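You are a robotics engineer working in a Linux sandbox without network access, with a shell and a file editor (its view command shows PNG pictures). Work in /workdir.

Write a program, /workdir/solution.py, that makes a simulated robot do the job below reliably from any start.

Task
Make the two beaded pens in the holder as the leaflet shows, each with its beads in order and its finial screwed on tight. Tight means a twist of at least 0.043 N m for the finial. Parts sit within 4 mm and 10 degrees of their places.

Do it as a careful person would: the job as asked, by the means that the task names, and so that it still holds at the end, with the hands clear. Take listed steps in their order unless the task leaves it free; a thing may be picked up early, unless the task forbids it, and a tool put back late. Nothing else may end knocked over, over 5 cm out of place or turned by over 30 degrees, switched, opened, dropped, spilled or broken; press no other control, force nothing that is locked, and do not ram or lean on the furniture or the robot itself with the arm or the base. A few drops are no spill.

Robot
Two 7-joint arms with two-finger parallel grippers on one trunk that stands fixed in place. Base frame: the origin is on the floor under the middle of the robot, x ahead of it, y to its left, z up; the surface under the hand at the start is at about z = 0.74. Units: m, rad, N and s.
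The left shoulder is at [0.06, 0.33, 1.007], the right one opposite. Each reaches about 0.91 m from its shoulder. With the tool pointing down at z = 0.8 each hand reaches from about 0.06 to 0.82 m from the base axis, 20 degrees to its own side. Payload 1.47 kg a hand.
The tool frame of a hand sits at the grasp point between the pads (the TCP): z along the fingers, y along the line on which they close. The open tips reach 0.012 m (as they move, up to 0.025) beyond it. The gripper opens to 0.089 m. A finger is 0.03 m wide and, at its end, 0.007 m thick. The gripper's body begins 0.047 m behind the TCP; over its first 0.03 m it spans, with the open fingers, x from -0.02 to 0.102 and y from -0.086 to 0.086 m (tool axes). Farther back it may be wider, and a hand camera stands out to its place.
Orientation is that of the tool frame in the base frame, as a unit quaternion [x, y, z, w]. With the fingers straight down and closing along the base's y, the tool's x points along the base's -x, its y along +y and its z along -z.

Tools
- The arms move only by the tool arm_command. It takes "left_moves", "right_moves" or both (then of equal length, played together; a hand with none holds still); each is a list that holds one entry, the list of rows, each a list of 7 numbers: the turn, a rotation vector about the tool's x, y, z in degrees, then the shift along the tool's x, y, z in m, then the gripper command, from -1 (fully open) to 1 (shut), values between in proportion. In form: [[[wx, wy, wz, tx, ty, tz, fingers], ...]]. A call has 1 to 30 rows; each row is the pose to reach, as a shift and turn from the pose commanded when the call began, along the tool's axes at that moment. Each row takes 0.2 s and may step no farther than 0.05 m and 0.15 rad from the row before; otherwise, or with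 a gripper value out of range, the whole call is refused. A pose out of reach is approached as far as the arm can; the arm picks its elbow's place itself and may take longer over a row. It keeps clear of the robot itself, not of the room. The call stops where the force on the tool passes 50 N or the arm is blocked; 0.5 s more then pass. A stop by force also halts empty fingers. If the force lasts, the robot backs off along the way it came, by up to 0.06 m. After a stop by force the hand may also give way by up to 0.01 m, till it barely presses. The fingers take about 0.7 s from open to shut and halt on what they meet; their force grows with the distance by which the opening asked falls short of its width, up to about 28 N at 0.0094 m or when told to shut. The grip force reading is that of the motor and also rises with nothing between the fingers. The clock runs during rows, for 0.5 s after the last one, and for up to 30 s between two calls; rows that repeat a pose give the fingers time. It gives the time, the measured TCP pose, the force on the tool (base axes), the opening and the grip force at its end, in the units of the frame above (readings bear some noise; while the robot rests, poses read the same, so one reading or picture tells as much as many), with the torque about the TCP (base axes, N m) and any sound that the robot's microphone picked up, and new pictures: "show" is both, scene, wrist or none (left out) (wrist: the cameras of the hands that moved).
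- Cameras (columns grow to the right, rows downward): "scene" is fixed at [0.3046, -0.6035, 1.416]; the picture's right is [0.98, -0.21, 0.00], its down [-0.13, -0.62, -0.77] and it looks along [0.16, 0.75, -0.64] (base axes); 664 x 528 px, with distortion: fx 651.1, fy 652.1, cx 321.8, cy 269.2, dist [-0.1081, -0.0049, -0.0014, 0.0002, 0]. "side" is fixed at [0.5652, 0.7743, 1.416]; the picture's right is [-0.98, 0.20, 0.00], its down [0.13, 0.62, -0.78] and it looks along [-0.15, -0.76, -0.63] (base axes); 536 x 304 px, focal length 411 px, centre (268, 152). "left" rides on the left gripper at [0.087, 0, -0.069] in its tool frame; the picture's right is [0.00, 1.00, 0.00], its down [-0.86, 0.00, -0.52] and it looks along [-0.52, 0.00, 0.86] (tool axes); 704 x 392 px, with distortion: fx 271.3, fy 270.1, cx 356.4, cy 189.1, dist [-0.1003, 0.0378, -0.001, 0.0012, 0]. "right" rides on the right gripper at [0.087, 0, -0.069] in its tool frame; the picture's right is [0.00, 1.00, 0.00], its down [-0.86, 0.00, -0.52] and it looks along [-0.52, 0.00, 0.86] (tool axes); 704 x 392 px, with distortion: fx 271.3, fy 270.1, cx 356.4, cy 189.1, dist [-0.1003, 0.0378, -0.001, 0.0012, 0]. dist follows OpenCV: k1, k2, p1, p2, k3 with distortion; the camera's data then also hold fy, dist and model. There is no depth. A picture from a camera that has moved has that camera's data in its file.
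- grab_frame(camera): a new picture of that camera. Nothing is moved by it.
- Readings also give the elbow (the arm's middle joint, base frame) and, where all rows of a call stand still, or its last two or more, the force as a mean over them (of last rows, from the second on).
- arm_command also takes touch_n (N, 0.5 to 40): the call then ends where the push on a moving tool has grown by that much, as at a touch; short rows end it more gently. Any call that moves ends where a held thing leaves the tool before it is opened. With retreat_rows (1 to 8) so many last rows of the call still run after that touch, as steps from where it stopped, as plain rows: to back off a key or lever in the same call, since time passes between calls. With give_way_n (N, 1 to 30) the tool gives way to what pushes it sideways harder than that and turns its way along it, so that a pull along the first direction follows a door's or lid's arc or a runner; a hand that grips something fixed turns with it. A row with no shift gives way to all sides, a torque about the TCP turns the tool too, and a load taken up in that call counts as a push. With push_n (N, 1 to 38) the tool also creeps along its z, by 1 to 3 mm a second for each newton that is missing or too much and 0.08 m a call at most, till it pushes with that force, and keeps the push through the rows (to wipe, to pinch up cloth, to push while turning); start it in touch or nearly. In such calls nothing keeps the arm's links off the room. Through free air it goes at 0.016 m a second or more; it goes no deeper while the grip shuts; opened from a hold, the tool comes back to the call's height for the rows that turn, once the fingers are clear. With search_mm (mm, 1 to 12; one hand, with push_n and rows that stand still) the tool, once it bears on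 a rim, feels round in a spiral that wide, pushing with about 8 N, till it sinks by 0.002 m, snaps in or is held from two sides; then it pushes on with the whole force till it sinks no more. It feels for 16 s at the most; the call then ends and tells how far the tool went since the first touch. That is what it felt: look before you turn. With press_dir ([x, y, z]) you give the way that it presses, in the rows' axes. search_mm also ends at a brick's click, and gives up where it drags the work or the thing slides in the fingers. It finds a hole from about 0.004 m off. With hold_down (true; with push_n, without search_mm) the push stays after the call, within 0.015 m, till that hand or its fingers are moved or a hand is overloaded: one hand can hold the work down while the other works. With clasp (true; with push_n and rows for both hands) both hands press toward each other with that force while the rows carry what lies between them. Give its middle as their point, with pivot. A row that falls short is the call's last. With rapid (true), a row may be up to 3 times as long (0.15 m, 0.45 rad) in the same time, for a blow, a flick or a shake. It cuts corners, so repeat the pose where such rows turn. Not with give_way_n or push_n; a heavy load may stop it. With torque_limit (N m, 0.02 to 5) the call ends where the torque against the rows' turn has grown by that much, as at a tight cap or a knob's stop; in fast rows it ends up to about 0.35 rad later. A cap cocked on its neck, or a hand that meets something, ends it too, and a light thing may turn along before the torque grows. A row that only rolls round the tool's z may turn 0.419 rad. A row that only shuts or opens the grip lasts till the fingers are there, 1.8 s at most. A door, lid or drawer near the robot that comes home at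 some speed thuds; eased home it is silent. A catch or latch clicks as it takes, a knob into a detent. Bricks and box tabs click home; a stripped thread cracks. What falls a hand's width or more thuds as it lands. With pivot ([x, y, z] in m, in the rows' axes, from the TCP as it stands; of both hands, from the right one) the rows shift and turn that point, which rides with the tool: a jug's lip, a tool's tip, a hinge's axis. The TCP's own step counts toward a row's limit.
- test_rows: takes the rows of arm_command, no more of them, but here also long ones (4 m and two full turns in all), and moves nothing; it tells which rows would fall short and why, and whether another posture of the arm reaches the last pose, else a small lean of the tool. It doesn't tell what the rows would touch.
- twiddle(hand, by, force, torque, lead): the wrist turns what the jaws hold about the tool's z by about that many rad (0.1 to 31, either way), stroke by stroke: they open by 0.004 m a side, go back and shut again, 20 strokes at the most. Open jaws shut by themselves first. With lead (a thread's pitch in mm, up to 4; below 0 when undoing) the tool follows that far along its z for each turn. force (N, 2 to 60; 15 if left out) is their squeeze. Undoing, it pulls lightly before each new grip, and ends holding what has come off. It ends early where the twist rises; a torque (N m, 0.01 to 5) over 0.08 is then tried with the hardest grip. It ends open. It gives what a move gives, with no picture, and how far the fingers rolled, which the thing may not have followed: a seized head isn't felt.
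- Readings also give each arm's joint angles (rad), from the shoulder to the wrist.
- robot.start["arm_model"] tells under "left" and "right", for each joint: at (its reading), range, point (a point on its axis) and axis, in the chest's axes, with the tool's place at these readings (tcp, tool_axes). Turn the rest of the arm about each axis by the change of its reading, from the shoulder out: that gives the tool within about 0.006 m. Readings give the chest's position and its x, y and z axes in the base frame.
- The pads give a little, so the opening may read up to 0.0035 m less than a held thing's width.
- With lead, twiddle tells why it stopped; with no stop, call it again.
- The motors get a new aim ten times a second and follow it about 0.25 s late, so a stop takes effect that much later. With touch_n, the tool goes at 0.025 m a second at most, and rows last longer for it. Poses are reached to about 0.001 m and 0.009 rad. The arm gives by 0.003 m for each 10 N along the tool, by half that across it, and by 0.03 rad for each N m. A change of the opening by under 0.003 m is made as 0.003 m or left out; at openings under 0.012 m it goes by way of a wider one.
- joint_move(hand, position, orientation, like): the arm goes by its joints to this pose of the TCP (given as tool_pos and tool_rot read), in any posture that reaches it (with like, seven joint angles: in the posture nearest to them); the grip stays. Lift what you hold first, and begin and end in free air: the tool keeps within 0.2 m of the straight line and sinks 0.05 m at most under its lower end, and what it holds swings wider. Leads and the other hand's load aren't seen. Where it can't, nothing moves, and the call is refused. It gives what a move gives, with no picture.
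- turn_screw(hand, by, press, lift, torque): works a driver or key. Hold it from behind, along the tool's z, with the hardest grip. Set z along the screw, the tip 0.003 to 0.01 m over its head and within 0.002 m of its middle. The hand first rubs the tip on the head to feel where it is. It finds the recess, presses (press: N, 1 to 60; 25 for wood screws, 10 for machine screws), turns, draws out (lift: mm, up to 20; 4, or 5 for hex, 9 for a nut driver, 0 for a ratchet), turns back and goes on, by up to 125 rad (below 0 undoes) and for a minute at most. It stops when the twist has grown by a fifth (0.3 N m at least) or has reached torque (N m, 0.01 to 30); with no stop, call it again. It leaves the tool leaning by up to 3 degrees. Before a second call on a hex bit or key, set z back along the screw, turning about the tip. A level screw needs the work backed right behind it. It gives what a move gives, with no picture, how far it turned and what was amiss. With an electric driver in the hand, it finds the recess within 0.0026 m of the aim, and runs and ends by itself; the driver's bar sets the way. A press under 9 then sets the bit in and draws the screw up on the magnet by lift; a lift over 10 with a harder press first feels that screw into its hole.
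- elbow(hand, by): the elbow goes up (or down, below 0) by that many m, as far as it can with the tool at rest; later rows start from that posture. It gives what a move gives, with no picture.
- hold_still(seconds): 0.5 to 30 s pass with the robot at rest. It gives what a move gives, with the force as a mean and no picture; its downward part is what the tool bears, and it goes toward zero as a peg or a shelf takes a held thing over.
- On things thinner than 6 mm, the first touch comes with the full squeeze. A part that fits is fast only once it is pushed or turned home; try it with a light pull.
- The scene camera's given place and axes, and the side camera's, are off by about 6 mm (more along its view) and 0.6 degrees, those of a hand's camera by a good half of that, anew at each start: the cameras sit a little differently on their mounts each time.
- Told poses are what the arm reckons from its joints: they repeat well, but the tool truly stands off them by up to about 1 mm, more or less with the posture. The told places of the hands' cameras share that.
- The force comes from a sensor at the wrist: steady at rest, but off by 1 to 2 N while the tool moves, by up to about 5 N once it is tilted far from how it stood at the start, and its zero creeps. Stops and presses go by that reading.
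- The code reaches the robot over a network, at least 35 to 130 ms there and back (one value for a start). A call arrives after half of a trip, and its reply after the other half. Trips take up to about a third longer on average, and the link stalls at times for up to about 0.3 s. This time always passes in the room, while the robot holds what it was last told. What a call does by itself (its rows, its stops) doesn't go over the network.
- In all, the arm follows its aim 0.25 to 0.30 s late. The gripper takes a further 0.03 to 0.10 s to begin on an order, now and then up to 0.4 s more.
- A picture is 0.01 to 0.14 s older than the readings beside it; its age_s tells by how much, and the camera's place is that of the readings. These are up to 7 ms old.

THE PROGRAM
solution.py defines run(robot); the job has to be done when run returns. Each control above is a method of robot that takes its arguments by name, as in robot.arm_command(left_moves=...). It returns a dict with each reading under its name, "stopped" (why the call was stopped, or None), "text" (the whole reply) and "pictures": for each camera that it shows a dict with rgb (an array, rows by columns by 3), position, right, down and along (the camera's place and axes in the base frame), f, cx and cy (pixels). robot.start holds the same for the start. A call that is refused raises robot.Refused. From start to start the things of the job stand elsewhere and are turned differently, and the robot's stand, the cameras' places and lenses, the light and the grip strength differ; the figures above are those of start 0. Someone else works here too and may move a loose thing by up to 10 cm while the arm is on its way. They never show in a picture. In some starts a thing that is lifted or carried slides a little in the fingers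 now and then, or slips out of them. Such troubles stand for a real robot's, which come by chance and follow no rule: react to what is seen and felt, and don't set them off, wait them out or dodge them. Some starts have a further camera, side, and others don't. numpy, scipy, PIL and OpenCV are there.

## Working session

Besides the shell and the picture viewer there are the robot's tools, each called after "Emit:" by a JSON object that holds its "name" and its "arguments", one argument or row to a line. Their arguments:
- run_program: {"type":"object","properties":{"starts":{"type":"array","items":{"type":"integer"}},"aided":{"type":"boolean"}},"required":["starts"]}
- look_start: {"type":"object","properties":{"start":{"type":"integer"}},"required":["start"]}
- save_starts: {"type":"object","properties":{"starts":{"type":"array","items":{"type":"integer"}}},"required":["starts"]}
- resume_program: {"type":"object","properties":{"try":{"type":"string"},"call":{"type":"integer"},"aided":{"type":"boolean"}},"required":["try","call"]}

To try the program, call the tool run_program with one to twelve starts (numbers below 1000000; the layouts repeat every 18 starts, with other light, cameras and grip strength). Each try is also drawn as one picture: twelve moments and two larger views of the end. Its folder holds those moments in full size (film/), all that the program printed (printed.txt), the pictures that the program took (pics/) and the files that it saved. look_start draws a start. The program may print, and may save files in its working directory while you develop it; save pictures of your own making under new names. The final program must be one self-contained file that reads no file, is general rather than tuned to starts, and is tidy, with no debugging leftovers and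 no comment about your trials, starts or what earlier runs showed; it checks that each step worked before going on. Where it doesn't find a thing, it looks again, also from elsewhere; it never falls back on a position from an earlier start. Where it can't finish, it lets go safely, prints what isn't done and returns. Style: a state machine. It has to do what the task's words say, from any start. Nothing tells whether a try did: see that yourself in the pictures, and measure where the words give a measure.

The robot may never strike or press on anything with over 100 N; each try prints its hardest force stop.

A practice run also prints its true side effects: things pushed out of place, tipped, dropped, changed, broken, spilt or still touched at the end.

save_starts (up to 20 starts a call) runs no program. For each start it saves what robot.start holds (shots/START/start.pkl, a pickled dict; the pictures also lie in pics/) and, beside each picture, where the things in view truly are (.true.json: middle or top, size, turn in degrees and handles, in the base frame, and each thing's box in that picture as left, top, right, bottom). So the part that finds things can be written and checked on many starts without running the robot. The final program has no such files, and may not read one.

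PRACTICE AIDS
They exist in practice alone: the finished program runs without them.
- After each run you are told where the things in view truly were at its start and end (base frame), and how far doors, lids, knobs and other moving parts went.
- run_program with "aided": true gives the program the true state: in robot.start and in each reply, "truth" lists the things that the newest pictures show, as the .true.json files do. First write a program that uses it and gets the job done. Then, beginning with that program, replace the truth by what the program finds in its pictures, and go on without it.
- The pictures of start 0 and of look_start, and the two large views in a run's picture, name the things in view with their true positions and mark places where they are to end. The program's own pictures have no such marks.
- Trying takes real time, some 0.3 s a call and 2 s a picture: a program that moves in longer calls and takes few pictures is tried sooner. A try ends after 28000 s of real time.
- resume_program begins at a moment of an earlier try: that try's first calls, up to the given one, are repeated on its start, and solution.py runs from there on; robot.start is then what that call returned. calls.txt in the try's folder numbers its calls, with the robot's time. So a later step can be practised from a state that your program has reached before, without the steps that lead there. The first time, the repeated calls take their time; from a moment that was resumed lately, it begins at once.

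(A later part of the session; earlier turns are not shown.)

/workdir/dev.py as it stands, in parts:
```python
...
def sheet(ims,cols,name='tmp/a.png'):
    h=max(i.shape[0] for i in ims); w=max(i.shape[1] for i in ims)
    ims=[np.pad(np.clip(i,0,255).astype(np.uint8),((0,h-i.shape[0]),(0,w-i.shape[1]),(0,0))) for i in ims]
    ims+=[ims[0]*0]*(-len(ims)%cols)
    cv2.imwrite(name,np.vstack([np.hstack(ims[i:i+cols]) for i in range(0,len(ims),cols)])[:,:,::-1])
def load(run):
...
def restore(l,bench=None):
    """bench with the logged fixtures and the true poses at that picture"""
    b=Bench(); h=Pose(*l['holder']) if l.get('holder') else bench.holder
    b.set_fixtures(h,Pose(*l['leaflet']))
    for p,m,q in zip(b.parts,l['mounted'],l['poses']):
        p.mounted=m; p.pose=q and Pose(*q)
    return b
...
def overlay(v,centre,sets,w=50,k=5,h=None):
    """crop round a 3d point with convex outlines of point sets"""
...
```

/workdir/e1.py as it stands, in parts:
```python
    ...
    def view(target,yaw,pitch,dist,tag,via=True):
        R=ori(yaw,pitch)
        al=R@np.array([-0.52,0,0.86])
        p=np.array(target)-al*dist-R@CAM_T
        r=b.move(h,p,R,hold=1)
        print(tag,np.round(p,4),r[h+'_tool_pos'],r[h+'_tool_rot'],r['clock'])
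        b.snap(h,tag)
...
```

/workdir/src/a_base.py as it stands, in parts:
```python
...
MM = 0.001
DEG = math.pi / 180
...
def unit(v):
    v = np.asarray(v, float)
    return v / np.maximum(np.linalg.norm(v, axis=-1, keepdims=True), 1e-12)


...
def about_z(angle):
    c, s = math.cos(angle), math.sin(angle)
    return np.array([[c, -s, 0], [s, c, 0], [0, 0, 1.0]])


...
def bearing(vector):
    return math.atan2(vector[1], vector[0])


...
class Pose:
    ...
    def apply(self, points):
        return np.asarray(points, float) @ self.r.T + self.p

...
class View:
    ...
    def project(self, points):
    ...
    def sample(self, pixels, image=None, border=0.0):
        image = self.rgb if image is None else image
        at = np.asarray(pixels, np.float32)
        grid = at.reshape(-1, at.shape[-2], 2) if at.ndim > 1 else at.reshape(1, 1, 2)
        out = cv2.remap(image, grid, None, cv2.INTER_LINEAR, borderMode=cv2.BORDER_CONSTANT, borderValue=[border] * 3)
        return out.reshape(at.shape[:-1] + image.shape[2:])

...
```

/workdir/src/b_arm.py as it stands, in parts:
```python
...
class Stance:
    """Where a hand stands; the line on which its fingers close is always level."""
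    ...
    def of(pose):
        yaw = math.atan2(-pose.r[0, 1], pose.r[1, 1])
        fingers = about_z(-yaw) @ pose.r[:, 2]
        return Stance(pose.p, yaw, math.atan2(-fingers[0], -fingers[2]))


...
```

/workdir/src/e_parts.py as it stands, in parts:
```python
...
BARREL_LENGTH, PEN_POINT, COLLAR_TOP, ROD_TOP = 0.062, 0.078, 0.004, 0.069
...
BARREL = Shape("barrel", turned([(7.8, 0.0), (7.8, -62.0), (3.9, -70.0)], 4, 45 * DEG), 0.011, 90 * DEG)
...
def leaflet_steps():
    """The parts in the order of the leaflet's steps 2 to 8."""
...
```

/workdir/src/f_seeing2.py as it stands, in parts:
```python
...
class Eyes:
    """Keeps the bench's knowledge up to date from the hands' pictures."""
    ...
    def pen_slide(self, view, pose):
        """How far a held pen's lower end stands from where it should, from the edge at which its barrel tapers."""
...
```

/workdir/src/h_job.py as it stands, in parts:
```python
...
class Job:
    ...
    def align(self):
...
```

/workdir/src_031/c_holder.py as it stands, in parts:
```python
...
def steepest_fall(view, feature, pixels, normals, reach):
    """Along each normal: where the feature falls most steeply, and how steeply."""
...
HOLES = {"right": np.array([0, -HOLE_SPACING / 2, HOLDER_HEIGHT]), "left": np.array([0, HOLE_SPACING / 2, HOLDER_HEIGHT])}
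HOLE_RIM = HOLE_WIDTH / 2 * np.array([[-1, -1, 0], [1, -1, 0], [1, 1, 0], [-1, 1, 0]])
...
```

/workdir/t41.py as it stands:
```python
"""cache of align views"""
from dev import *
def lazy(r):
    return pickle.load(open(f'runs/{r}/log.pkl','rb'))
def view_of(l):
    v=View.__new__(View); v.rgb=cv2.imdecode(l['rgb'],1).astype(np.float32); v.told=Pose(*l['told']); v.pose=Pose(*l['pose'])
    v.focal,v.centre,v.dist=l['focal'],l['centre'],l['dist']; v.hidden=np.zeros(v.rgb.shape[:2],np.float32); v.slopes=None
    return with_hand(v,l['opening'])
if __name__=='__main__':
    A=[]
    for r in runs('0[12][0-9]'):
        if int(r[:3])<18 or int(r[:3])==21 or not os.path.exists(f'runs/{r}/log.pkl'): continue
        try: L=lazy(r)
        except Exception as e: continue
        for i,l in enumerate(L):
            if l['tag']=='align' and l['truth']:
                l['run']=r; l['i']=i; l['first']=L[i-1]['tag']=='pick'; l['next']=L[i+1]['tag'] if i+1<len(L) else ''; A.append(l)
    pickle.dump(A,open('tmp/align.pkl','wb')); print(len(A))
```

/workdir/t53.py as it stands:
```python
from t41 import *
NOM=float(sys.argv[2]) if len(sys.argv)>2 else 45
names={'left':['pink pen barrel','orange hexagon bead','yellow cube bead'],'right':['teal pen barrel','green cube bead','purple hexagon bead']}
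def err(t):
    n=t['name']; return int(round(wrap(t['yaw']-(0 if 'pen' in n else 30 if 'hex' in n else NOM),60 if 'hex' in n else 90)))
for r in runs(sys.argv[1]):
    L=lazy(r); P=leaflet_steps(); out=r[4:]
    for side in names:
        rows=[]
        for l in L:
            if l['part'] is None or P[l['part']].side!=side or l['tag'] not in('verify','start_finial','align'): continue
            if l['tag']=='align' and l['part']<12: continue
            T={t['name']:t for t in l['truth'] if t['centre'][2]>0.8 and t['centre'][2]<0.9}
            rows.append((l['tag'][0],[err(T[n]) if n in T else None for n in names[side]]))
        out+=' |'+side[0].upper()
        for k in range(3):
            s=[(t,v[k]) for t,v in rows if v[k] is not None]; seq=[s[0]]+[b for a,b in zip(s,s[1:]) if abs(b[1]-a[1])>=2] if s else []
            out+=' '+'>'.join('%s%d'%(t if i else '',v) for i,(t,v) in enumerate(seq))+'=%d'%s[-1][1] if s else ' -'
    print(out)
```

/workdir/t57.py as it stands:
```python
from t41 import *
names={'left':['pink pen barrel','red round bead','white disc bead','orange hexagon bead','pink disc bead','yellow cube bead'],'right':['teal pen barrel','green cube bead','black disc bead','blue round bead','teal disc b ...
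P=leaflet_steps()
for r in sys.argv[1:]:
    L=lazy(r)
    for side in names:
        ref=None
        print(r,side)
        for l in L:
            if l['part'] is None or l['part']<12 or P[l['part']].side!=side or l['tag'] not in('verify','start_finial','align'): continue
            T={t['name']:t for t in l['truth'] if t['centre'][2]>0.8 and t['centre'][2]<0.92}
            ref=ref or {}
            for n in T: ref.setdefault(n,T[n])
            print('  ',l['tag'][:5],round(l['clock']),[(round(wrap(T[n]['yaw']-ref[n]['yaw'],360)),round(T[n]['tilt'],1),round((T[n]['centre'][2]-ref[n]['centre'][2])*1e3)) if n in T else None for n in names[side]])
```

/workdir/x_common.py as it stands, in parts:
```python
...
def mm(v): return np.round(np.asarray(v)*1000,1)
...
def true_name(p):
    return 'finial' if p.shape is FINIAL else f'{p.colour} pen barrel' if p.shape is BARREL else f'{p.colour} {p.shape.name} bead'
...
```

```bash
cd /workdir; grep -n -A75 "pick pink barrel" runs/032_start109/out.txt | cut -c1-150 | head -100
```

```text
18:# pick pink barrel (left pen) left 146 pic 23 call 77
19-# align pink barrel (left pen) left 160 pic 24 call 83
20-   [joint_move] [ 0.14  0.07  0.11  2.03  1.3   1.15 -1.99]
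21-# insert pink barrel (left pen) left 170 pic 25 call 87
22-#  move [0.4 0.3 7.8] [ 1.7 -0.9 -1.2] [ 0.06  0.25 -0.1 ] True 40.0
23-#  move [0.4 0.5 0.2] [ 1.9 -1.1 -0.7] [ 0.05  0.28 -0.1 ] False 40.0
24-miss 0 pink barrel (left pen)  not go into the hole
25-#  move [-0.7 -0.7 17.2] [ 1.6 -0.6 -1.4] [ 0.05  0.28 -0.05] True 40.0
26-# align pink barrel (left pen) left 174 pic 25 call 90
27-# insert pink barrel (left pen) left 175 pic 26 call 92
28-#  move [-0.4 -0.6  7.8] [ 1.8 -0.9 -1.1] [ 0.05  0.25 -0.09] True 40.0
29-#  move [-0.1 -0.5  0.3] [ 2.1 -0.9 -0.6] [ 0.06  0.28 -0.1 ] False 40.0
30-miss 1 pink barrel (left pen)  not go into the hole
31-#  move [-0.2  0.5 17.3] [ 1.5 -1.1 -1.5] [ 0.07  0.27 -0.13] True 40.0
32-# align pink barrel (left pen) left 179 pic 26 call 95
33-# insert pink barrel (left pen) left 180 pic 27 call 97
34-#  move [0.1 0.1 8.1] [ 1.8 -1.1 -0.9] [ 0.07  0.22 -0.12] True 40.0
35-#  move [0.4 0.1 0.5] [ 1.7 -1.1 -0.8] [ 0.04  0.25 -0.09] False 40.0
36-miss 2 pink barrel (left pen)  not go into the hole
37-#  move [-0.8 -0.7 17.7] [ 1.6 -0.7 -1.1] [ 0.05  0.23 -0.08] True 40.0
38-# align pink barrel (left pen) left 184 pic 27 call 100
39-# insert pink barrel (left pen) left 185 pic 28 call 102
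40-#  move [-0.7  0.4  8.1] [ 1.6 -1.1 -1.1] [ 0.08  0.23 -0.12] True 40.0
41-#  move [-0.2  0.1  0.3] [ 2.  -1.  -0.6] [ 0.05  0.27 -0.09] False 40.0
42-miss 3 pink barrel (left pen)  not go into the hole
43-#  move [-0.2 -0.1 17.5] [ 1.6 -0.6 -1.4] [ 0.04  0.26 -0.06] True 40.0
44-# align pink barrel (left pen) left 189 pic 28 call 105
45-# insert pink barrel (left pen) left 190 pic 29 call 107
46-#  move [-0.2  0.1  7.7] [ 1.8 -1.  -1.2] [ 0.07  0.25 -0.11] True 40.0
47-#  move [0.1 0.2 0.4] [ 2.  -1.  -0.6] [ 0.05  0.27 -0.09] False 40.0
48-miss 4 pink barrel (left pen)  not go into the hole
49-#  move [-0.1 -0.  17.4] [ 1.8 -0.8 -1.2] [ 0.05  0.26 -0.08] True 40.0
50-# align pink barrel (left pen) left 194 pic 29 call 110
51-# insert pink barrel (left pen) left 195 pic 30 call 112
52-#  move [0.2 0.2 7.7] [ 1.6 -0.8 -1.3] [ 0.06  0.25 -0.09] True 40.0
53-#  move [0.1 0.3 0.2] [ 1.8 -1.  -0.6] [ 0.05  0.28 -0.08] False 40.0
54-miss 5 pink barrel (left pen)  not go into the hole
55-#  move [-0.5 -0.6 17.6] [ 1.8 -1.  -1.4] [ 0.07  0.29 -0.11] True 40.0
56-# align pink barrel (left pen) left 199 pic 30 call 115
57-# insert pink barrel (left pen) left 200 pic 31 call 117
58-#  move [-0.2 -0.5  7.4] [ 1.6 -0.7 -1.3] [ 0.05  0.25 -0.06] True 40.0
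59-#  move [-0.1 -0.7 -0.5] [ 1.7 -0.6 -1.3] [ 0.05  0.26 -0.07] False 40.0
60-miss 6 pink barrel (left pen)  not go into the hole
61-#  move [-0.  -0.1 18.2] [ 1.8 -0.7 -1.3] [ 0.05  0.27 -0.07] True 40.0
62-# align pink barrel (left pen) left 204 pic 31 call 120
63-# insert pink barrel (left pen) left 205 pic 32 call 122
64-#  move [ 0.5 -0.1  8.1] [ 2.  -1.1 -1.5] [ 0.06  0.31 -0.12] True 40.0
65-#  move [0.8 0.4 0.4] [ 1.9 -0.9 -0.5] [ 0.06  0.26 -0.07] False 40.0
66-miss 7 pink barrel (left pen)  not go into the hole
67-#  move [-1.4 -0.6 16.8] [ 1.9 -0.8 -1.5] [ 0.05  0.31 -0.09] True 40.0
68-# align pink barrel (left pen) left 209 pic 32 call 125
69-# insert pink barrel (left pen) left 210 pic 33 call 127
70-#  move [-0.4 -0.1  8.1] [ 1.7 -1.  -1.3] [ 0.07  0.26 -0.1 ] True 40.0
71-#  move [-0.2 -0.2  0.4] [ 2.1 -1.1 -1.1] [ 0.05  0.29 -0.1 ] False 40.0
72-miss 8 pink barrel (left pen)  not go into the hole
73-#  move [ 0.2 -0.1 17.8] [ 1.6 -0.9 -1.5] [ 0.06  0.29 -0.1 ] True 40.0
74-# align pink barrel (left pen) left 215 pic 33 call 130
75-# insert pink barrel (left pen) left 216 pic 34 call 132
76-#  move [ 0.3 -0.1  7.9] [ 1.8 -0.9 -1.2] [ 0.06  0.25 -0.09] True 40.0
77-#  move [0.1 0.1 0.4] [ 1.8 -1.1 -0.6] [ 0.04  0.26 -0.08] False 40.0
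78-miss 9 pink barrel (left pen)  not go into the hole
79-#  move [-1.  -0.4 16.8] [ 1.7 -0.9 -1.2] [ 0.06  0.25 -0.1 ] True 40.0
80-# align pink barrel (left pen) left 220 pic 34 call 135
81-# insert pink barrel (left pen) left 221 pic 35 call 137
82-#  move [-0.2  0.4  8. ] [ 1.5 -0.9 -1.2] [ 0.05  0.24 -0.1 ] True 40.0
83-#  move [-0.2  0.7 -0.3] [ 2.2 -0.8 -1.1] [ 0.06  0.21 -0.09] False 40.0
84-miss 10 pink barrel (left pen)  not go into the hole
85-#  move [ 0.2 -0.5 18.1] [ 1.8 -1.  -1.3] [ 0.07  0.27 -0.11] True 40.0
86-# align pink barrel (left pen) left 225 pic 35 call 140
87-# insert pink barrel (left pen) left 226 pic 36 call 142
88-#  move [-0.1 -1.   8.2] [ 1.8 -1.  -1.1] [ 0.06  0.25 -0.1 ] True 40.0
89-#  move [ 0.3 -0.7  0.3] [ 2.  -1.1 -0.8] [ 0.04  0.28 -0.09] False 40.0
90-miss 11 pink barrel (left pen)  not go into the hole
91-#  move [-0.9  0.5 17.3] [ 1.8 -0.8 -1.3] [ 0.05  0.27 -0.08] True 40.0
92-pink barrel (left pen), insert: it does not go into the hole
93-# recover pink barrel (left pen) left 230 pic 36 call 145
--
98:# pick pink barrel (left pen) left 251 pic 37 call 154
99-# set_aside pink barrel (left pen) left 262 pic 38 call 160
100-# choose pink barrel (left pen) left 268 pic 38 call 165
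101-# locate pink barrel (left pen) left 268 pic 38 call 165
102:# pick pink barrel (left pen) left 272 pic 39 call 167
103-# align pink barrel (left pen) left 283 pic 40 call 173
104-   [joint_move] [ 0.14  0.07  0.12  2.03  1.31  1.15 -1.99]
105-# insert pink barrel (left pen) left 294 pic 41 call 177
106-#  move [-0.2  0.1  8.1] [ 1.8 -0.6 -1.2] [ 0.04  0.26 -0.05] True 40.0
107-#  move [  0.6   0.5 -39.6] [ 1.9 -1.2 -1.3] [ 0.    0.25 -0.03] True 40.0
108-#  move [ -0.4  55.1 -15.6] [ 1.8 -0.5 -1.1] [ 0.04  0.26 -0.06] True 40.0
109-# verify pink barrel (left pen) left 302 pic 41 call 181
110-# choose pink barrel (left pen) left 302 pic 42 call 182
111-# locate teal barrel (right pen) left 302 pic 42 call 182
112-   [joint_move] [ 0.34 -0.53  0.12  2.6  -0.45  0.71  1.02]
113-# pick teal barrel (right pen) right 315 pic 43 call 187
114-# align teal barrel (right pen) right 326 pic 44 call 193
115-# insert teal barrel (right pen) right 331 pic 45 call 195
116-#  move [0.  0.6 8.5] [1.  0.2 0.2] [-0.03  0.04  0.03] True 40.0
117-#  move [  0.8  -0.5 -39.3] [0.9 0.7 0.4] [-0.06 -0.01  0.09] True 40.0
118-#  move [-51.7  -0.7 -10.5] [0.6 0.3 0.2] [-0.04  0.01  0.04] True 40.0
119-# verify teal barrel (right pen) right 340 pic 45 call 199
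120-# choose teal barrel (right pen) right 340 pic 46 call 200
```

```bash
cd /workdir; cat > t61.py <<'E'
from t41 import *
run,idx=sys.argv[1],[int(a) for a in sys.argv[2:]]
L=lazy(run); P=leaflet_steps(); ims=[]
for i in idx:
    l=L[i]; v=view_of(l); part=P[l['part']]; held=Pose(*l['held']); b=restore(l); E=Eyes(b)
    pose=v.tool@held; t=[t for t in l['truth'] if t['name']==true_name(part)]
    print(i,l['tag'],'assumed middle',mm(pose.apply([0,0,-0.0045])),'true',t and (mm(t[0]['centre']),t[0]['tilt'],t[0]['yaw']),'slide',mm(E.pen_slide(v,pose)),'tool',mm(v.tool.p),np.round([Stance.of(v.tool).yaw/DEG,Stance.of(v.tool).pitch/DEG]),'hole',mm(Pose(*l['holder']).apply(HOLES[part.side])),mm(l['opening']))
    ims.append(overlay(v,pose.apply([0,0,-0.045]),[(pose.apply(BARREL.points),(0,255,0)),(Pose(*l['holder']).apply(HOLES[part.side]+HOLE_RIM),(255,255,0))],200,3))
sheet(ims,3)
E
python t61.py 032_start109 24 25 40; python - <<'E'
from t41 import *
L=lazy('032_start109')
for i in (22,23,24,36,37,38,39):
    l=L[i]; t=[t for t in l['truth'] if t['name']=='pink pen barrel']; p=Pose(*l['poses'][0])
    print(i,l['tag'],t and (t[0]['centre'],t[0]['yaw'],t[0]['tilt']),mm(p.apply([0,0,-0.0045])),round(bearing(-p.r[:,2])/DEG,1))
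E
```

```text
24 align assumed middle [524.3 -10.4 886.9] true (array([525., -10., 887.]), 7, -90.0) slide [-0.  -0.5 -0. ] tool [524.2  14.9 881.4] [90. 66.] hole [524.4 -10.1 796. ] 10.8
25 align assumed middle [523.6 -10.3 886.3] true (array([524., -10., 886.]), 7, -91.0) slide [-0.1 -1.5 -0. ] tool [523.8  15.  881. ] [90. 65.] hole [524.4 -10.1 796. ] 11.2
40 align assumed middle [523.4 -10.4 886.3] true (array([524., -10., 886.]), 0, -91.0) slide [0.  0.3 0. ] tool [523.4  14.8 880. ] [90. 66.] hole [524.4 -10.1 796. ] 10.8
22 locate ([0.584, 0.16, 0.745], -63.0, 90) [583.6 159.8 745.5] -62.7
23 pick ([0.584, 0.16, 0.745], -63.0, 90) [583.4 160.1 745.5] -62.3
24 align ([0.525, -0.01, 0.887], -90.0, 7) [583.4 160.1 745.5] -62.3
36 locate ([0.583, 0.163, 0.745], -63.0, 90) [583.6 159.7 745.5] -62.3
37 pick ([0.583, 0.163, 0.745], -63.0, 90) [582.3 163.6 745.5] -62.7
38 locate ([0.582, 0.175, 0.745], -63.0, 90) [582.  176.  745.5] -62.7
39 pick ([0.582, 0.175, 0.745], -63.0, 90) [582.  175.6 745.5] -62.7
```

View /workdir/tmp/a.png

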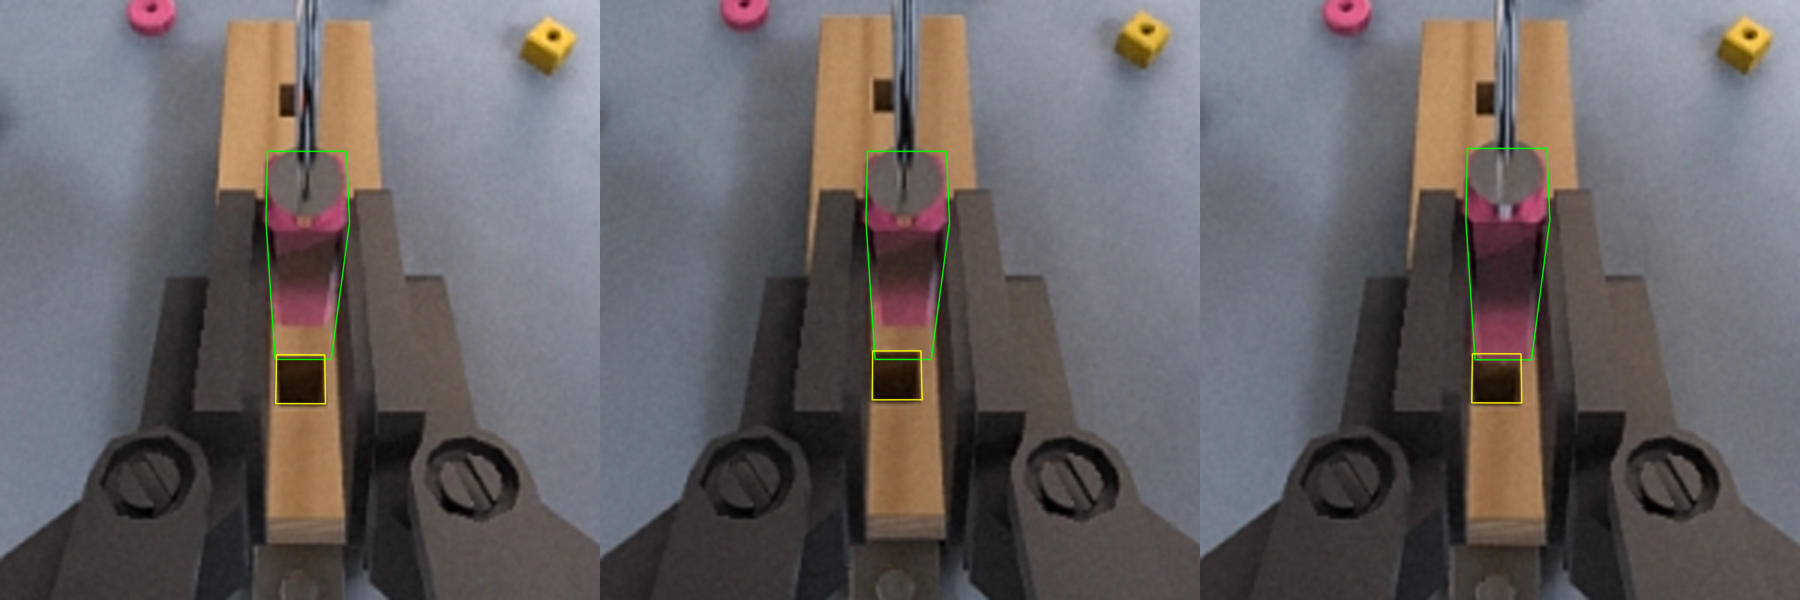

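```bash
cd /workdir; sed -i "s/runs('0\[12\]\[0-9\]')/runs('0[1-4][0-9]')/" t41.py; timeout 500 python t41.py; cat > t62.py <<'E'
from t41 import *
A=[l for l in pickle.load(open('tmp/align.pkl','rb')) if l['part']<2]; P=leaflet_steps()
def measure(view,pose,reach):
    inward = unit((view.pose.p - pose.p) * [1, 1, 0])
    edge = pose.apply([0, 0, -BARREL_LENGTH]) + inward * BARREL.width / 2
    points = edge + np.linspace(-0.002, 0.002, 5)[:, None] * view.tool.r[:, 1]
    pixels = view.project(points)
    flow = (view.project(points + MM * inward) - pixels) / MM
    offsets, steepness = steepest_fall(view, view.rgb[..., 2] - 0.55 * view.rgb[..., 1], pixels, unit(flow), reach)
    return np.median(offsets / np.linalg.norm(flow, axis=1))*1e3, np.median(steepness), np.linalg.norm(flow,axis=1).mean()/1e3
rows=[]
for l in A:
    v=view_of(l); part=P[l['part']]; pose=v.tool@Pose(*l['held']); t=[t for t in l['truth'] if t['name']==true_name(part)]
    if not t: continue
    t=t[0]; a=measure(v,pose,10); b=measure(v,pose,24)
    d=(np.array(t['centre'])-pose.apply([0,0,-0.0045]))@about_z(Stance.of(v.tool).yaw)
    rows.append((t['tilt'],a[0],b[0]))
    if t['tilt']>1 or abs(b[0])>1.5 or abs(a[0]-b[0])>0.3: print(l['run'],l['i'],part.colour,'tilt',t['tilt'],'d',mm(d),np.round(a,1),np.round(b,1),l['next'],round(Stance.of(v.tool).pitch/DEG))
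R=np.array(rows); print(len(R),R[R[:,0]<1].mean(0),R[R[:,0]<1].std(0))
E
timeout 500 python t62.py
```

```text
1290
018_start2 20 pink tilt 0 d [1.3 0.2 1.3] [ 2.1 23.8  1.6] [ 2.1 23.8  1.6] verify 60
019_start4 32 pink tilt 3 d [-0.1 -1.  -0.9] [-2.2 13.7  1.6] [-2.2 13.7  1.6] locate 68
026_start68 26 teal tilt 3 d [-2.4 -0.8  0.7] [-3.3  8.8  1.6] [-3.3  8.8  1.6] verify 60
026_start71 24 pink tilt 2 d [ 0.3 -0.1 -0.4] [-1.5 10.2  1.7] [-1.5 10.2  1.7] verify 60
028_start81 26 pink tilt 1 d [0.7 1.2 0.3] [ 1.8 21.4  1.7] [ 1.8 21.4  1.7] verify 60
028_start82 30 teal tilt 0 d [ 1.2 -0.2 -0.1] [1.5 7.8 1.6] [1.5 7.8 1.6] verify 60
029_start91 25 pink tilt 0 d [ 0.7 -0.1  0.4] [ 1.7 12.4  1.7] [ 1.7 12.4  1.7] verify 66
032_start109 24 pink tilt 7 d [ 0.4 -0.7  0.1] [-0.5 11.1  1.7] [-0.5 11.1  1.7] align 66
032_start109 25 pink tilt 7 d [ 0.3 -0.3 -0.3] [-1.5  8.   1.7] [-1.5  8.7  1.7] align 65
032_start109 26 pink tilt 6 d [ 0.6 -0.3 -0.6] [-1.3  9.4  1.7] [-1.3  9.4  1.7] align 65
032_start109 27 pink tilt 7 d [ 0.3 -0.1  0.3] [-1.  10.9  1.7] [-1.  10.9  1.7] align 66
032_start109 28 pink tilt 7 d [ 0.5 -0.5  0.4] [-1.  10.8  1.7] [-1.  10.8  1.7] align 66
032_start109 29 pink tilt 7 d [-0.2 -0.3  0.4] [-1.1  9.6  1.7] [-1.1  9.6  1.7] align 66
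032_start109 30 pink tilt 7 d [-0.5 -0.5 -0.5] [-0.6  9.6  1.7] [-0.6  9.6  1.7] align 66
032_start109 31 pink tilt 6 d [ 0.2  0.2 -0.1] [-1.  10.8  1.7] [-1.  10.8  1.7] align 66
032_start109 32 pink tilt 7 d [-0.1 -0.5 -0. ] [-0.6  9.   1.7] [-0.6  9.   1.7] align 66
032_start109 33 pink tilt 7 d [-0.1 -0.6  0.3] [-1.  10.4  1.7] [-1.  10.4  1.7] align 66
032_start109 34 pink tilt 6 d [-0.1 -0.4 -0.2] [-1.  10.1  1.7] [-1.  10.1  1.7] align 66
032_start109 35 pink tilt 6 d [-0.3  0.1 -0. ] [-0.4  9.8  1.7] [-0.4  9.8  1.7] locate 66
192 [0.         0.33372755 0.33372755] [0.         0.49675273 0.49675273]
```

```bash
cd /workdir; cat > t63.py <<'E'
from t41 import *
A=[l for l in pickle.load(open('tmp/align.pkl','rb')) if l['part']<2]; P=leaflet_steps()
ims=[]
sel=[l for l in A if l['run']=='032_start109'][:3]+A[::6]
for l in sel:
    view=view_of(l); pose=view.tool@Pose(*l['held'])
    inward = unit((view.pose.p - pose.p) * [1, 1, 0])
    edge = pose.apply([0, 0, -BARREL_LENGTH]) + inward * BARREL.width / 2
    pts=edge+np.arange(-0.02,0.0161,0.0005)[:,None,None]*inward+np.arange(-0.007,0.0071,0.0005)[None,:,None]*view.tool.r[:,1]
    im=view.sample(view.project(pts))
    if l is sel[0]: print(np.round(im[::2,14]).astype(int).T)
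    im=cv2.resize(im,None,fx=4,fy=4); im[160,:12]=(0,255,0); ims.append(im)
sheet(ims,13)
E
python t63.py
```

```text
[[ 65  66  69  74  83  94 108 123 131 136 138 142 147 149 155 155 156 157
  157 151  62  56  52  45  37  36  32  31  26 100 162 158 156 155 149 153
  154]
 [ 46  46  47  47  50  54  59  64  70  69  69  72  76  86 105 111 113 116
  115 114  35  34  32  27  22  22  19  18  10  73 121 116 113 112 108 108
  111]
 [ 42  41  42  45  51  60  67  78  87  85  85  89  89  84  80  75  76  77
   77  81  13  18  17  12   8   9   8   9   0  48  85  77  74  74  69  72
   73]]
```

View /workdir/tmp/a.png

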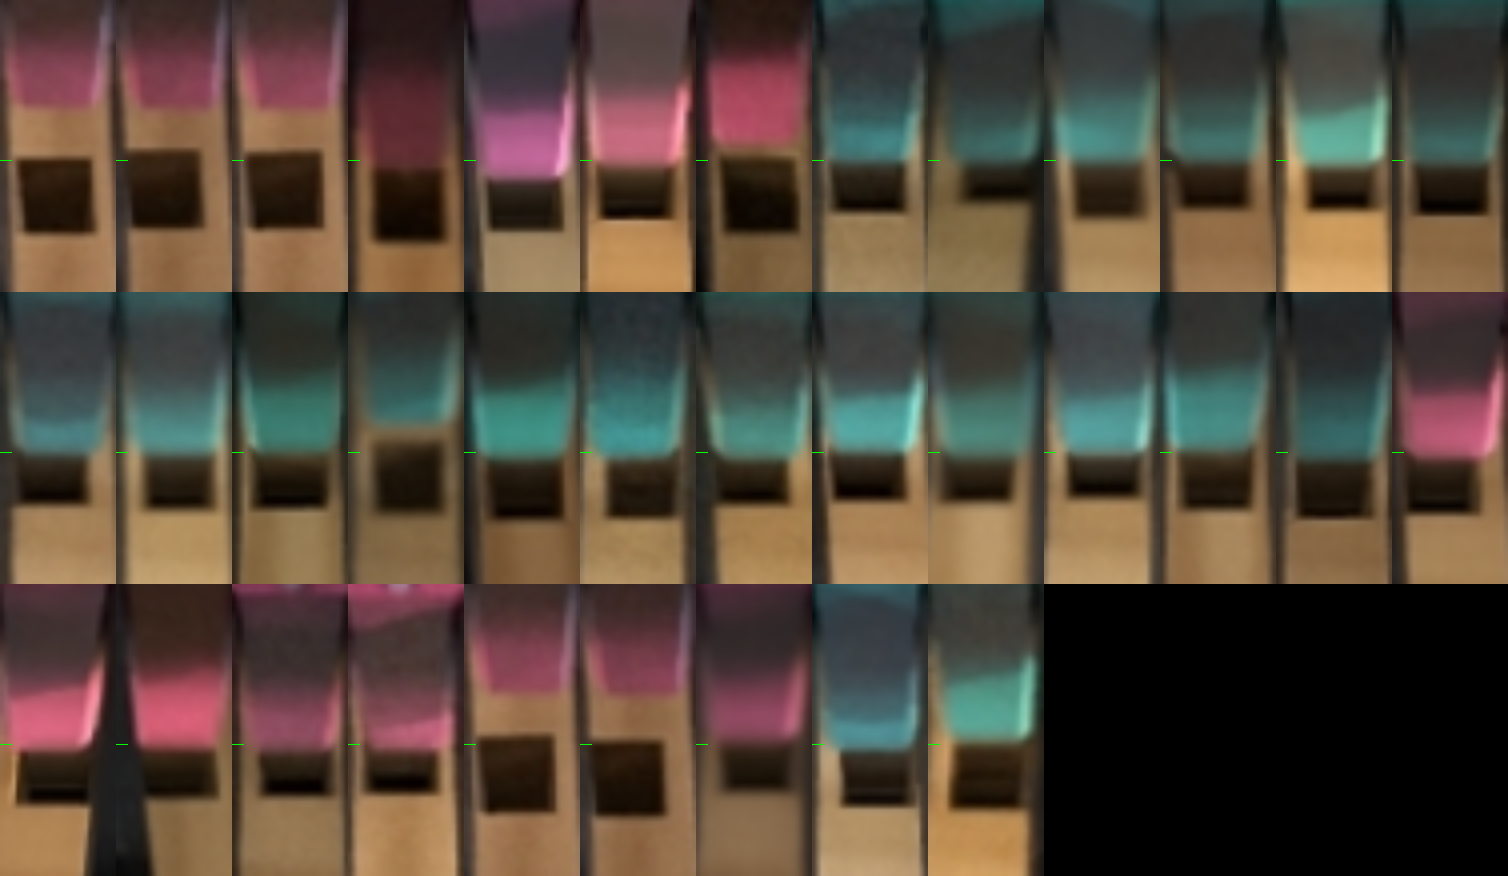

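```bash
cd /workdir; timeout 300 python t53.py '032_start1[01][^7]' 0 2>&1 | tail -3; timeout 300 python t57.py 032_start107 032_start108 032_start112 032_start116 | grep -v right -A0 | grep -v '^--' | head -70
```

```text
032_start107 left
   align 742 [(0, 1, 0), (0, 1, 0), (0, 1, 0), (0, 1, 0), (0, 1, 0), (0, 1, 0)]
   start 748 [(0, 2, 0), (0, 2, 0), (-1, 2, 0), (9, 2, 0), (12, 2, 0), (12, 2, 0)]
   start 749 [(0, 1, 0), (0, 1, 0), (-1, 1, 0), (10, 1, 0), (12, 1, 0), (12, 1, 0)]
   align 753 [(0, 1, 0), (0, 1, 0), (-1, 1, 0), (10, 1, 0), (12, 1, 0), (12, 1, 0)]
   start 758 [(0, 1, 0), (0, 1, 0), (-1, 1, 0), (9, 1, 0), (12, 1, 0), (12, 1, 0)]
   start 760 [(0, 1, 0), (0, 1, 0), (-2, 1, 0), (9, 1, 0), (23, 1, 0), (25, 1, 0)]
   align 764 [(0, 1, 0), (0, 1, 0), (-2, 1, 0), (9, 1, 0), (23, 1, 0), (25, 1, 0)]
   start 769 [(0, 1, 0), (0, 1, 0), (-2, 1, 0), (8, 1, 0), (23, 1, 0), (25, 1, 0)]
   start 770 [(0, 1, 0), (0, 1, 0), (-2, 1, 0), (8, 1, 0), (23, 1, 0), (25, 1, 0)]
   align 774 [(0, 1, 0), (0, 1, 0), (-2, 1, 0), (8, 1, 0), (23, 1, 0), (25, 1, 0)]
   start 780 [(0, 1, 0), (-1, 1, 0), (-2, 1, 0), (17, 1, 0), (32, 1, 0), (33, 1, 0)]
   start 782 [(0, 1, 14), (-1, 1, 14), (-2, 1, 14), (17, 1, 14), (32, 1, 14), (33, 1, 14)]
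   verif 953 [(-2, 0, 0), (-2, 0, 0), (-3, 0, 0), (16, 0, 0), (31, 0, 0), (33, 0, 0)]
   align 560 [(0, 1, 0), (0, 1, 0), (0, 1, 0), (0, 1, 0), (0, 1, 0), (0, 1, 0)]
   start 565 [(0, 2, 0), (-2, 2, 0), (-1, 2, 0), (-1, 2, 0), (0, 2, 0), (0, 2, 0)]
   start 566 [(0, 2, 14), (-2, 2, 14), (-1, 2, 14), (0, 2, 14), (0, 2, 14), (0, 2, 15)]
   verif 722 [(-3, 0, 0), (-5, 0, 0), (-4, 0, 0), (-3, 0, 0), (-3, 0, 0), (-3, 0, 0)]
032_start108 left
   align 680 [(0, 1, 0), (0, 1, 0), (0, 1, 0), (0, 1, 0), (0, 1, 0), (0, 1, 0)]
   start 686 [(-1, 1, 0), (-1, 1, 0), (-8, 1, 0), (-9, 1, 0), (-11, 1, 0), (-13, 1, 0)]
   start 687 [(-1, 1, 14), (-1, 1, 14), (-7, 1, 14), (-9, 1, 14), (-11, 1, 14), (-13, 1, 14)]
   verif 844 [(-3, 0, 0), (-3, 0, 0), (-9, 0, 0), (-11, 0, 0), (-13, 0, 0), (-15, 0, 0)]
   align 475 [(0, 1, 0), (0, 1, 0), (0, 1, 0), (0, 1, 0), (0, 1, 0), (0, 1, 0)]
   start 481 [(-1, 1, 0), (-1, 1, 0), (-1, 1, 0), (-1, 1, 0), (-2, 1, 0), (-2, 1, 0)]
   start 483 [(-1, 1, 14), (-1, 1, 14), (-1, 1, 14), (-1, 1, 14), (-2, 1, 14), (-2, 1, 14)]
   verif 658 [(-2, 0, 0), (-3, 0, 0), (-3, 0, 0), (-3, 0, 0), (-4, 0, 0), (-5, 0, 0)]
032_start112 left
   align 662 [(0, 1, 0), (0, 1, 0), (0, 1, 0), (0, 1, 0), (0, 1, 0), (0, 1, 0)]
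   start 667 [(0, 1, 0), (-1, 1, 0), (-1, 1, 0), (-1, 1, 0), (-1, 1, 0), (-1, 1, 0)]
   start 669 [(0, 1, 0), (-1, 0, 0), (-1, 0, 0), (-1, 0, 0), (-1, 0, 0), (-1, 0, 0)]
   align 672 [(0, 1, 0), (-1, 0, 0), (-1, 0, 0), (-1, 0, 0), (-1, 0, 0), (-1, 0, 0)]
   start 678 [(0, 1, 0), (-1, 1, 0), (-1, 1, 0), (-1, 1, 0), (-1, 1, 0), (-1, 1, 0)]
   start 679 [(0, 1, 0), (-1, 1, 0), (-1, 1, 0), (-1, 1, 0), (-1, 1, 0), (-1, 1, 0)]
   align 683 [(0, 1, 0), (-1, 1, 0), (-1, 1, 0), (-1, 1, 0), (-1, 1, 0), (-1, 1, 0)]
   start 688 [(0, 1, 0), (-1, 1, 0), (-1, 1, 0), (-1, 1, 0), (-1, 1, 0), (-1, 1, 0)]
   start 690 [(0, 1, 0), (-1, 1, 0), (-1, 1, 0), (-1, 1, 0), (-1, 1, 0), (-1, 1, 0)]
   align 693 [(0, 1, 0), (-1, 1, 0), (-1, 1, 0), (-1, 1, 0), (-1, 1, 0), (-1, 1, 0)]
   start 698 [(-1, 1, 0), (15, 1, 0), (17, 1, 0), (17, 1, 0), (17, 1, 0), (18, 1, 0)]
   start 700 [(0, 2, 14), (15, 2, 14), (18, 2, 14), (17, 1, 14), (17, 1, 14), (18, 1, 14)]
   verif 873 [(-3, 0, 0), (13, 0, 0), (13, 0, 0), (12, 0, 0), (12, 0, 0), (14, 0, 0)]
   align 472 [(0, 1, 0), (0, 1, 0), (0, 1, 0), (0, 1, 0), (0, 1, 0), (0, 1, 0)]
   start 478 [(-1, 1, 0), (0, 1, 0), (0, 1, 0), (-1, 1, 0), (0, 1, 0), (0, 1, 0)]
   start 479 [(-1, 1, 14), (0, 1, 14), (0, 1, 14), (-1, 1, 14), (0, 1, 14), (0, 1, 15)]
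   verif 646 [(-3, 0, 0), (-3, 0, 0), (-3, 0, 0), (-3, 0, 0), (-3, 0, 0), (-1, 0, 0)]
032_start116 left
   align 699 [(0, 1, 0), (0, 1, 0), (0, 1, 0), (0, 1, 0), (0, 1, 0), (0, 1, 0)]
   start 704 [(-1, 1, 0), (3, 1, 0), (5, 1, 0), (5, 1, 0), (5, 1, 0), (6, 1, 0)]
   start 706 [(0, 1, 14), (4, 1, 14), (5, 1, 14), (5, 1, 14), (5, 1, 14), (7, 1, 14)]
   verif 875 [(-3, 0, 0), (0, 0, 0), (1, 0, 0), (2, 0, 0), (3, 0, 0), (4, 0, 0)]
   align 512 [(0, 1, 0), (0, 1, 0), (0, 1, 0), (0, 1, 0), (0, 1, 0), (0, 1, 0)]
   start 518 [(-1, 1, 0), (-3, 1, 0), (-4, 1, 0), (-4, 1, 0), (-3, 1, 0), (-4, 1, 0)]
   start 519 [(-1, 1, 14), (-3, 1, 14), (-3, 1, 14), (-4, 1, 14), (-3, 1, 14), (-3, 1, 15)]
   verif 676 [(-2, 0, 0), (-5, 0, 0), (-6, 0, 0), (-7, 0, 0), (-7, 0, 0), (-9, 0, 0)]
```

```bash
cd /workdir; head -50 x10.py; echo ......; head -40 x11.py; grep -h "^miss" runs/02[689]*/out.txt runs/03*/out.txt | awk '{$2="";print}' | sort | uniq -c | sort -rn | head -20; grep -n -A12 "align chrome finial (left" runs/032_start108/out.txt
```

```text
def run(robot):
    a=Arm(robot,'right'); a.asked_opening=0; t=a.stance.shifted(-0.005*UP)
    def say(w): print(w,np.round(a.pose.p*1e3,1),a.force,a.torque,a.opening,a.stopped)
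    say('start')
    a.move(t.shifted(-0.009*UP),stride=0.001,touch_n=2.5); say('first'); a.look()
    a.move(t.shifted(-0.062*UP),stride=0.004,touch_n=4); say('second'); a.look()
......

def main(J):
    s=J.find_holder(); J.calibrate(); b=J.bench; lf=b.leaflet
    normal=lf.r@np.array([-0.891,0,0.453]); yaw=yaw_of(lf)
    for name,a,u in (('above',-0.165,0.06),('final',-0.082,0.085),('s8',0.0,0.075),('s7',0.082,0.095),('s6',0.165,0.08),('s3',0.0,0.23),('s4',-0.082,0.23),('s5',-0.165,0.23)):
        p=leaflet_points(lf,a,u); done=False
        for arm in (J.arm,J.arms[0] if J.arm is J.arms[1] else J.arms[1]):
          for d in (0.125,0.14,0.16,0.19):
            for y,pitch in ((0,-63),(0,-50),(0,-40),(0,-75),(180,63),(180,75),(180,50),(180,85)):
                st=viewing(p,yaw+y*DEG,pitch*DEG,d,(0,-0.45))
                if b.obstacles().gap_to_hand(st.pose,FULL_OPENING)>0.002 and arm.way_down(st,b.obstacles(),Bulk(FULL_OPENING)):
                    try:
                        J.use(arm); arm.travel(st,b.obstacles(),FULL_OPENING); arm.look(); print(name,d,y,pitch); done=True; break
                    except Trouble as t: print(t)
            if done: break
          if done: break
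     15 miss  pink barrel (left pen) not go into the hole
     10 miss  chrome finial (left pen) not take on the rod
      8 miss  chrome finial (right pen) not take on the rod
      4 miss  white disc (left pen) not go onto the rod
      4 miss  purple hexagon (right pen) not go onto the rod
      3 miss  red round (left pen) not go onto the rod
      2 miss  yellow cube (left pen) not go onto the rod
      2 miss  blue round (right pen) not go onto the rod
      2 miss  blue round (right pen) es down beside the rod
      1 miss  white disc (left pen) es down beside the rod
156:# align chrome finial (left pen) left 678 pic 76 call 301
157-# start_finial chrome finial (left pen) left 680 pic 77 call 303
158-#  move [ 0.1 -0.1  3.6] [0.4 0.7 0. ] [-0.09  0.06  0.01] True 3.5
159-#  move [0.8 0.5 0.3] [ 0.5 -0.8  0.3] [-0.07  0.08  0.01] False 3.5
160-#  move [ 0.6 -0.1  0.5] [ 1.4 -0.3  0.2] [-0.03  0.03  0.01] True 3.5
161-#  move [ 0.1 -0.6 14.2] [ 0.7  0.3 -0.3] [-0.06  0.07  0.02] True 3.5
162-#  move [ 0.4 -0.   3.5] [0.5 0.3 0.9] [-0.07 -0.    0.03] True 3.5
163-#  move [ 0.2 -0.1  0.7] [0.6 0.2 0.7] [-0.07  0.05  0.02] True 3.5
164-# tighten chrome finial (left pen) left 690 pic 79 call 311
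165-#  twist 15.2 False None 20.4 [0.03, -0.08, 0.01]
166-#  twist 29.2 False None 20.8 [0.05, -0.08, 0.01]
167-#  twist 37.6 True the twist at the wrist rose to the torque asked for 20.8 [0.07, -0.05, 0.01]
168-#  twist 38.3 True the twist at the wrist rose to the torque asked for 20.8 [0.04, -0.09, 0.01]
```

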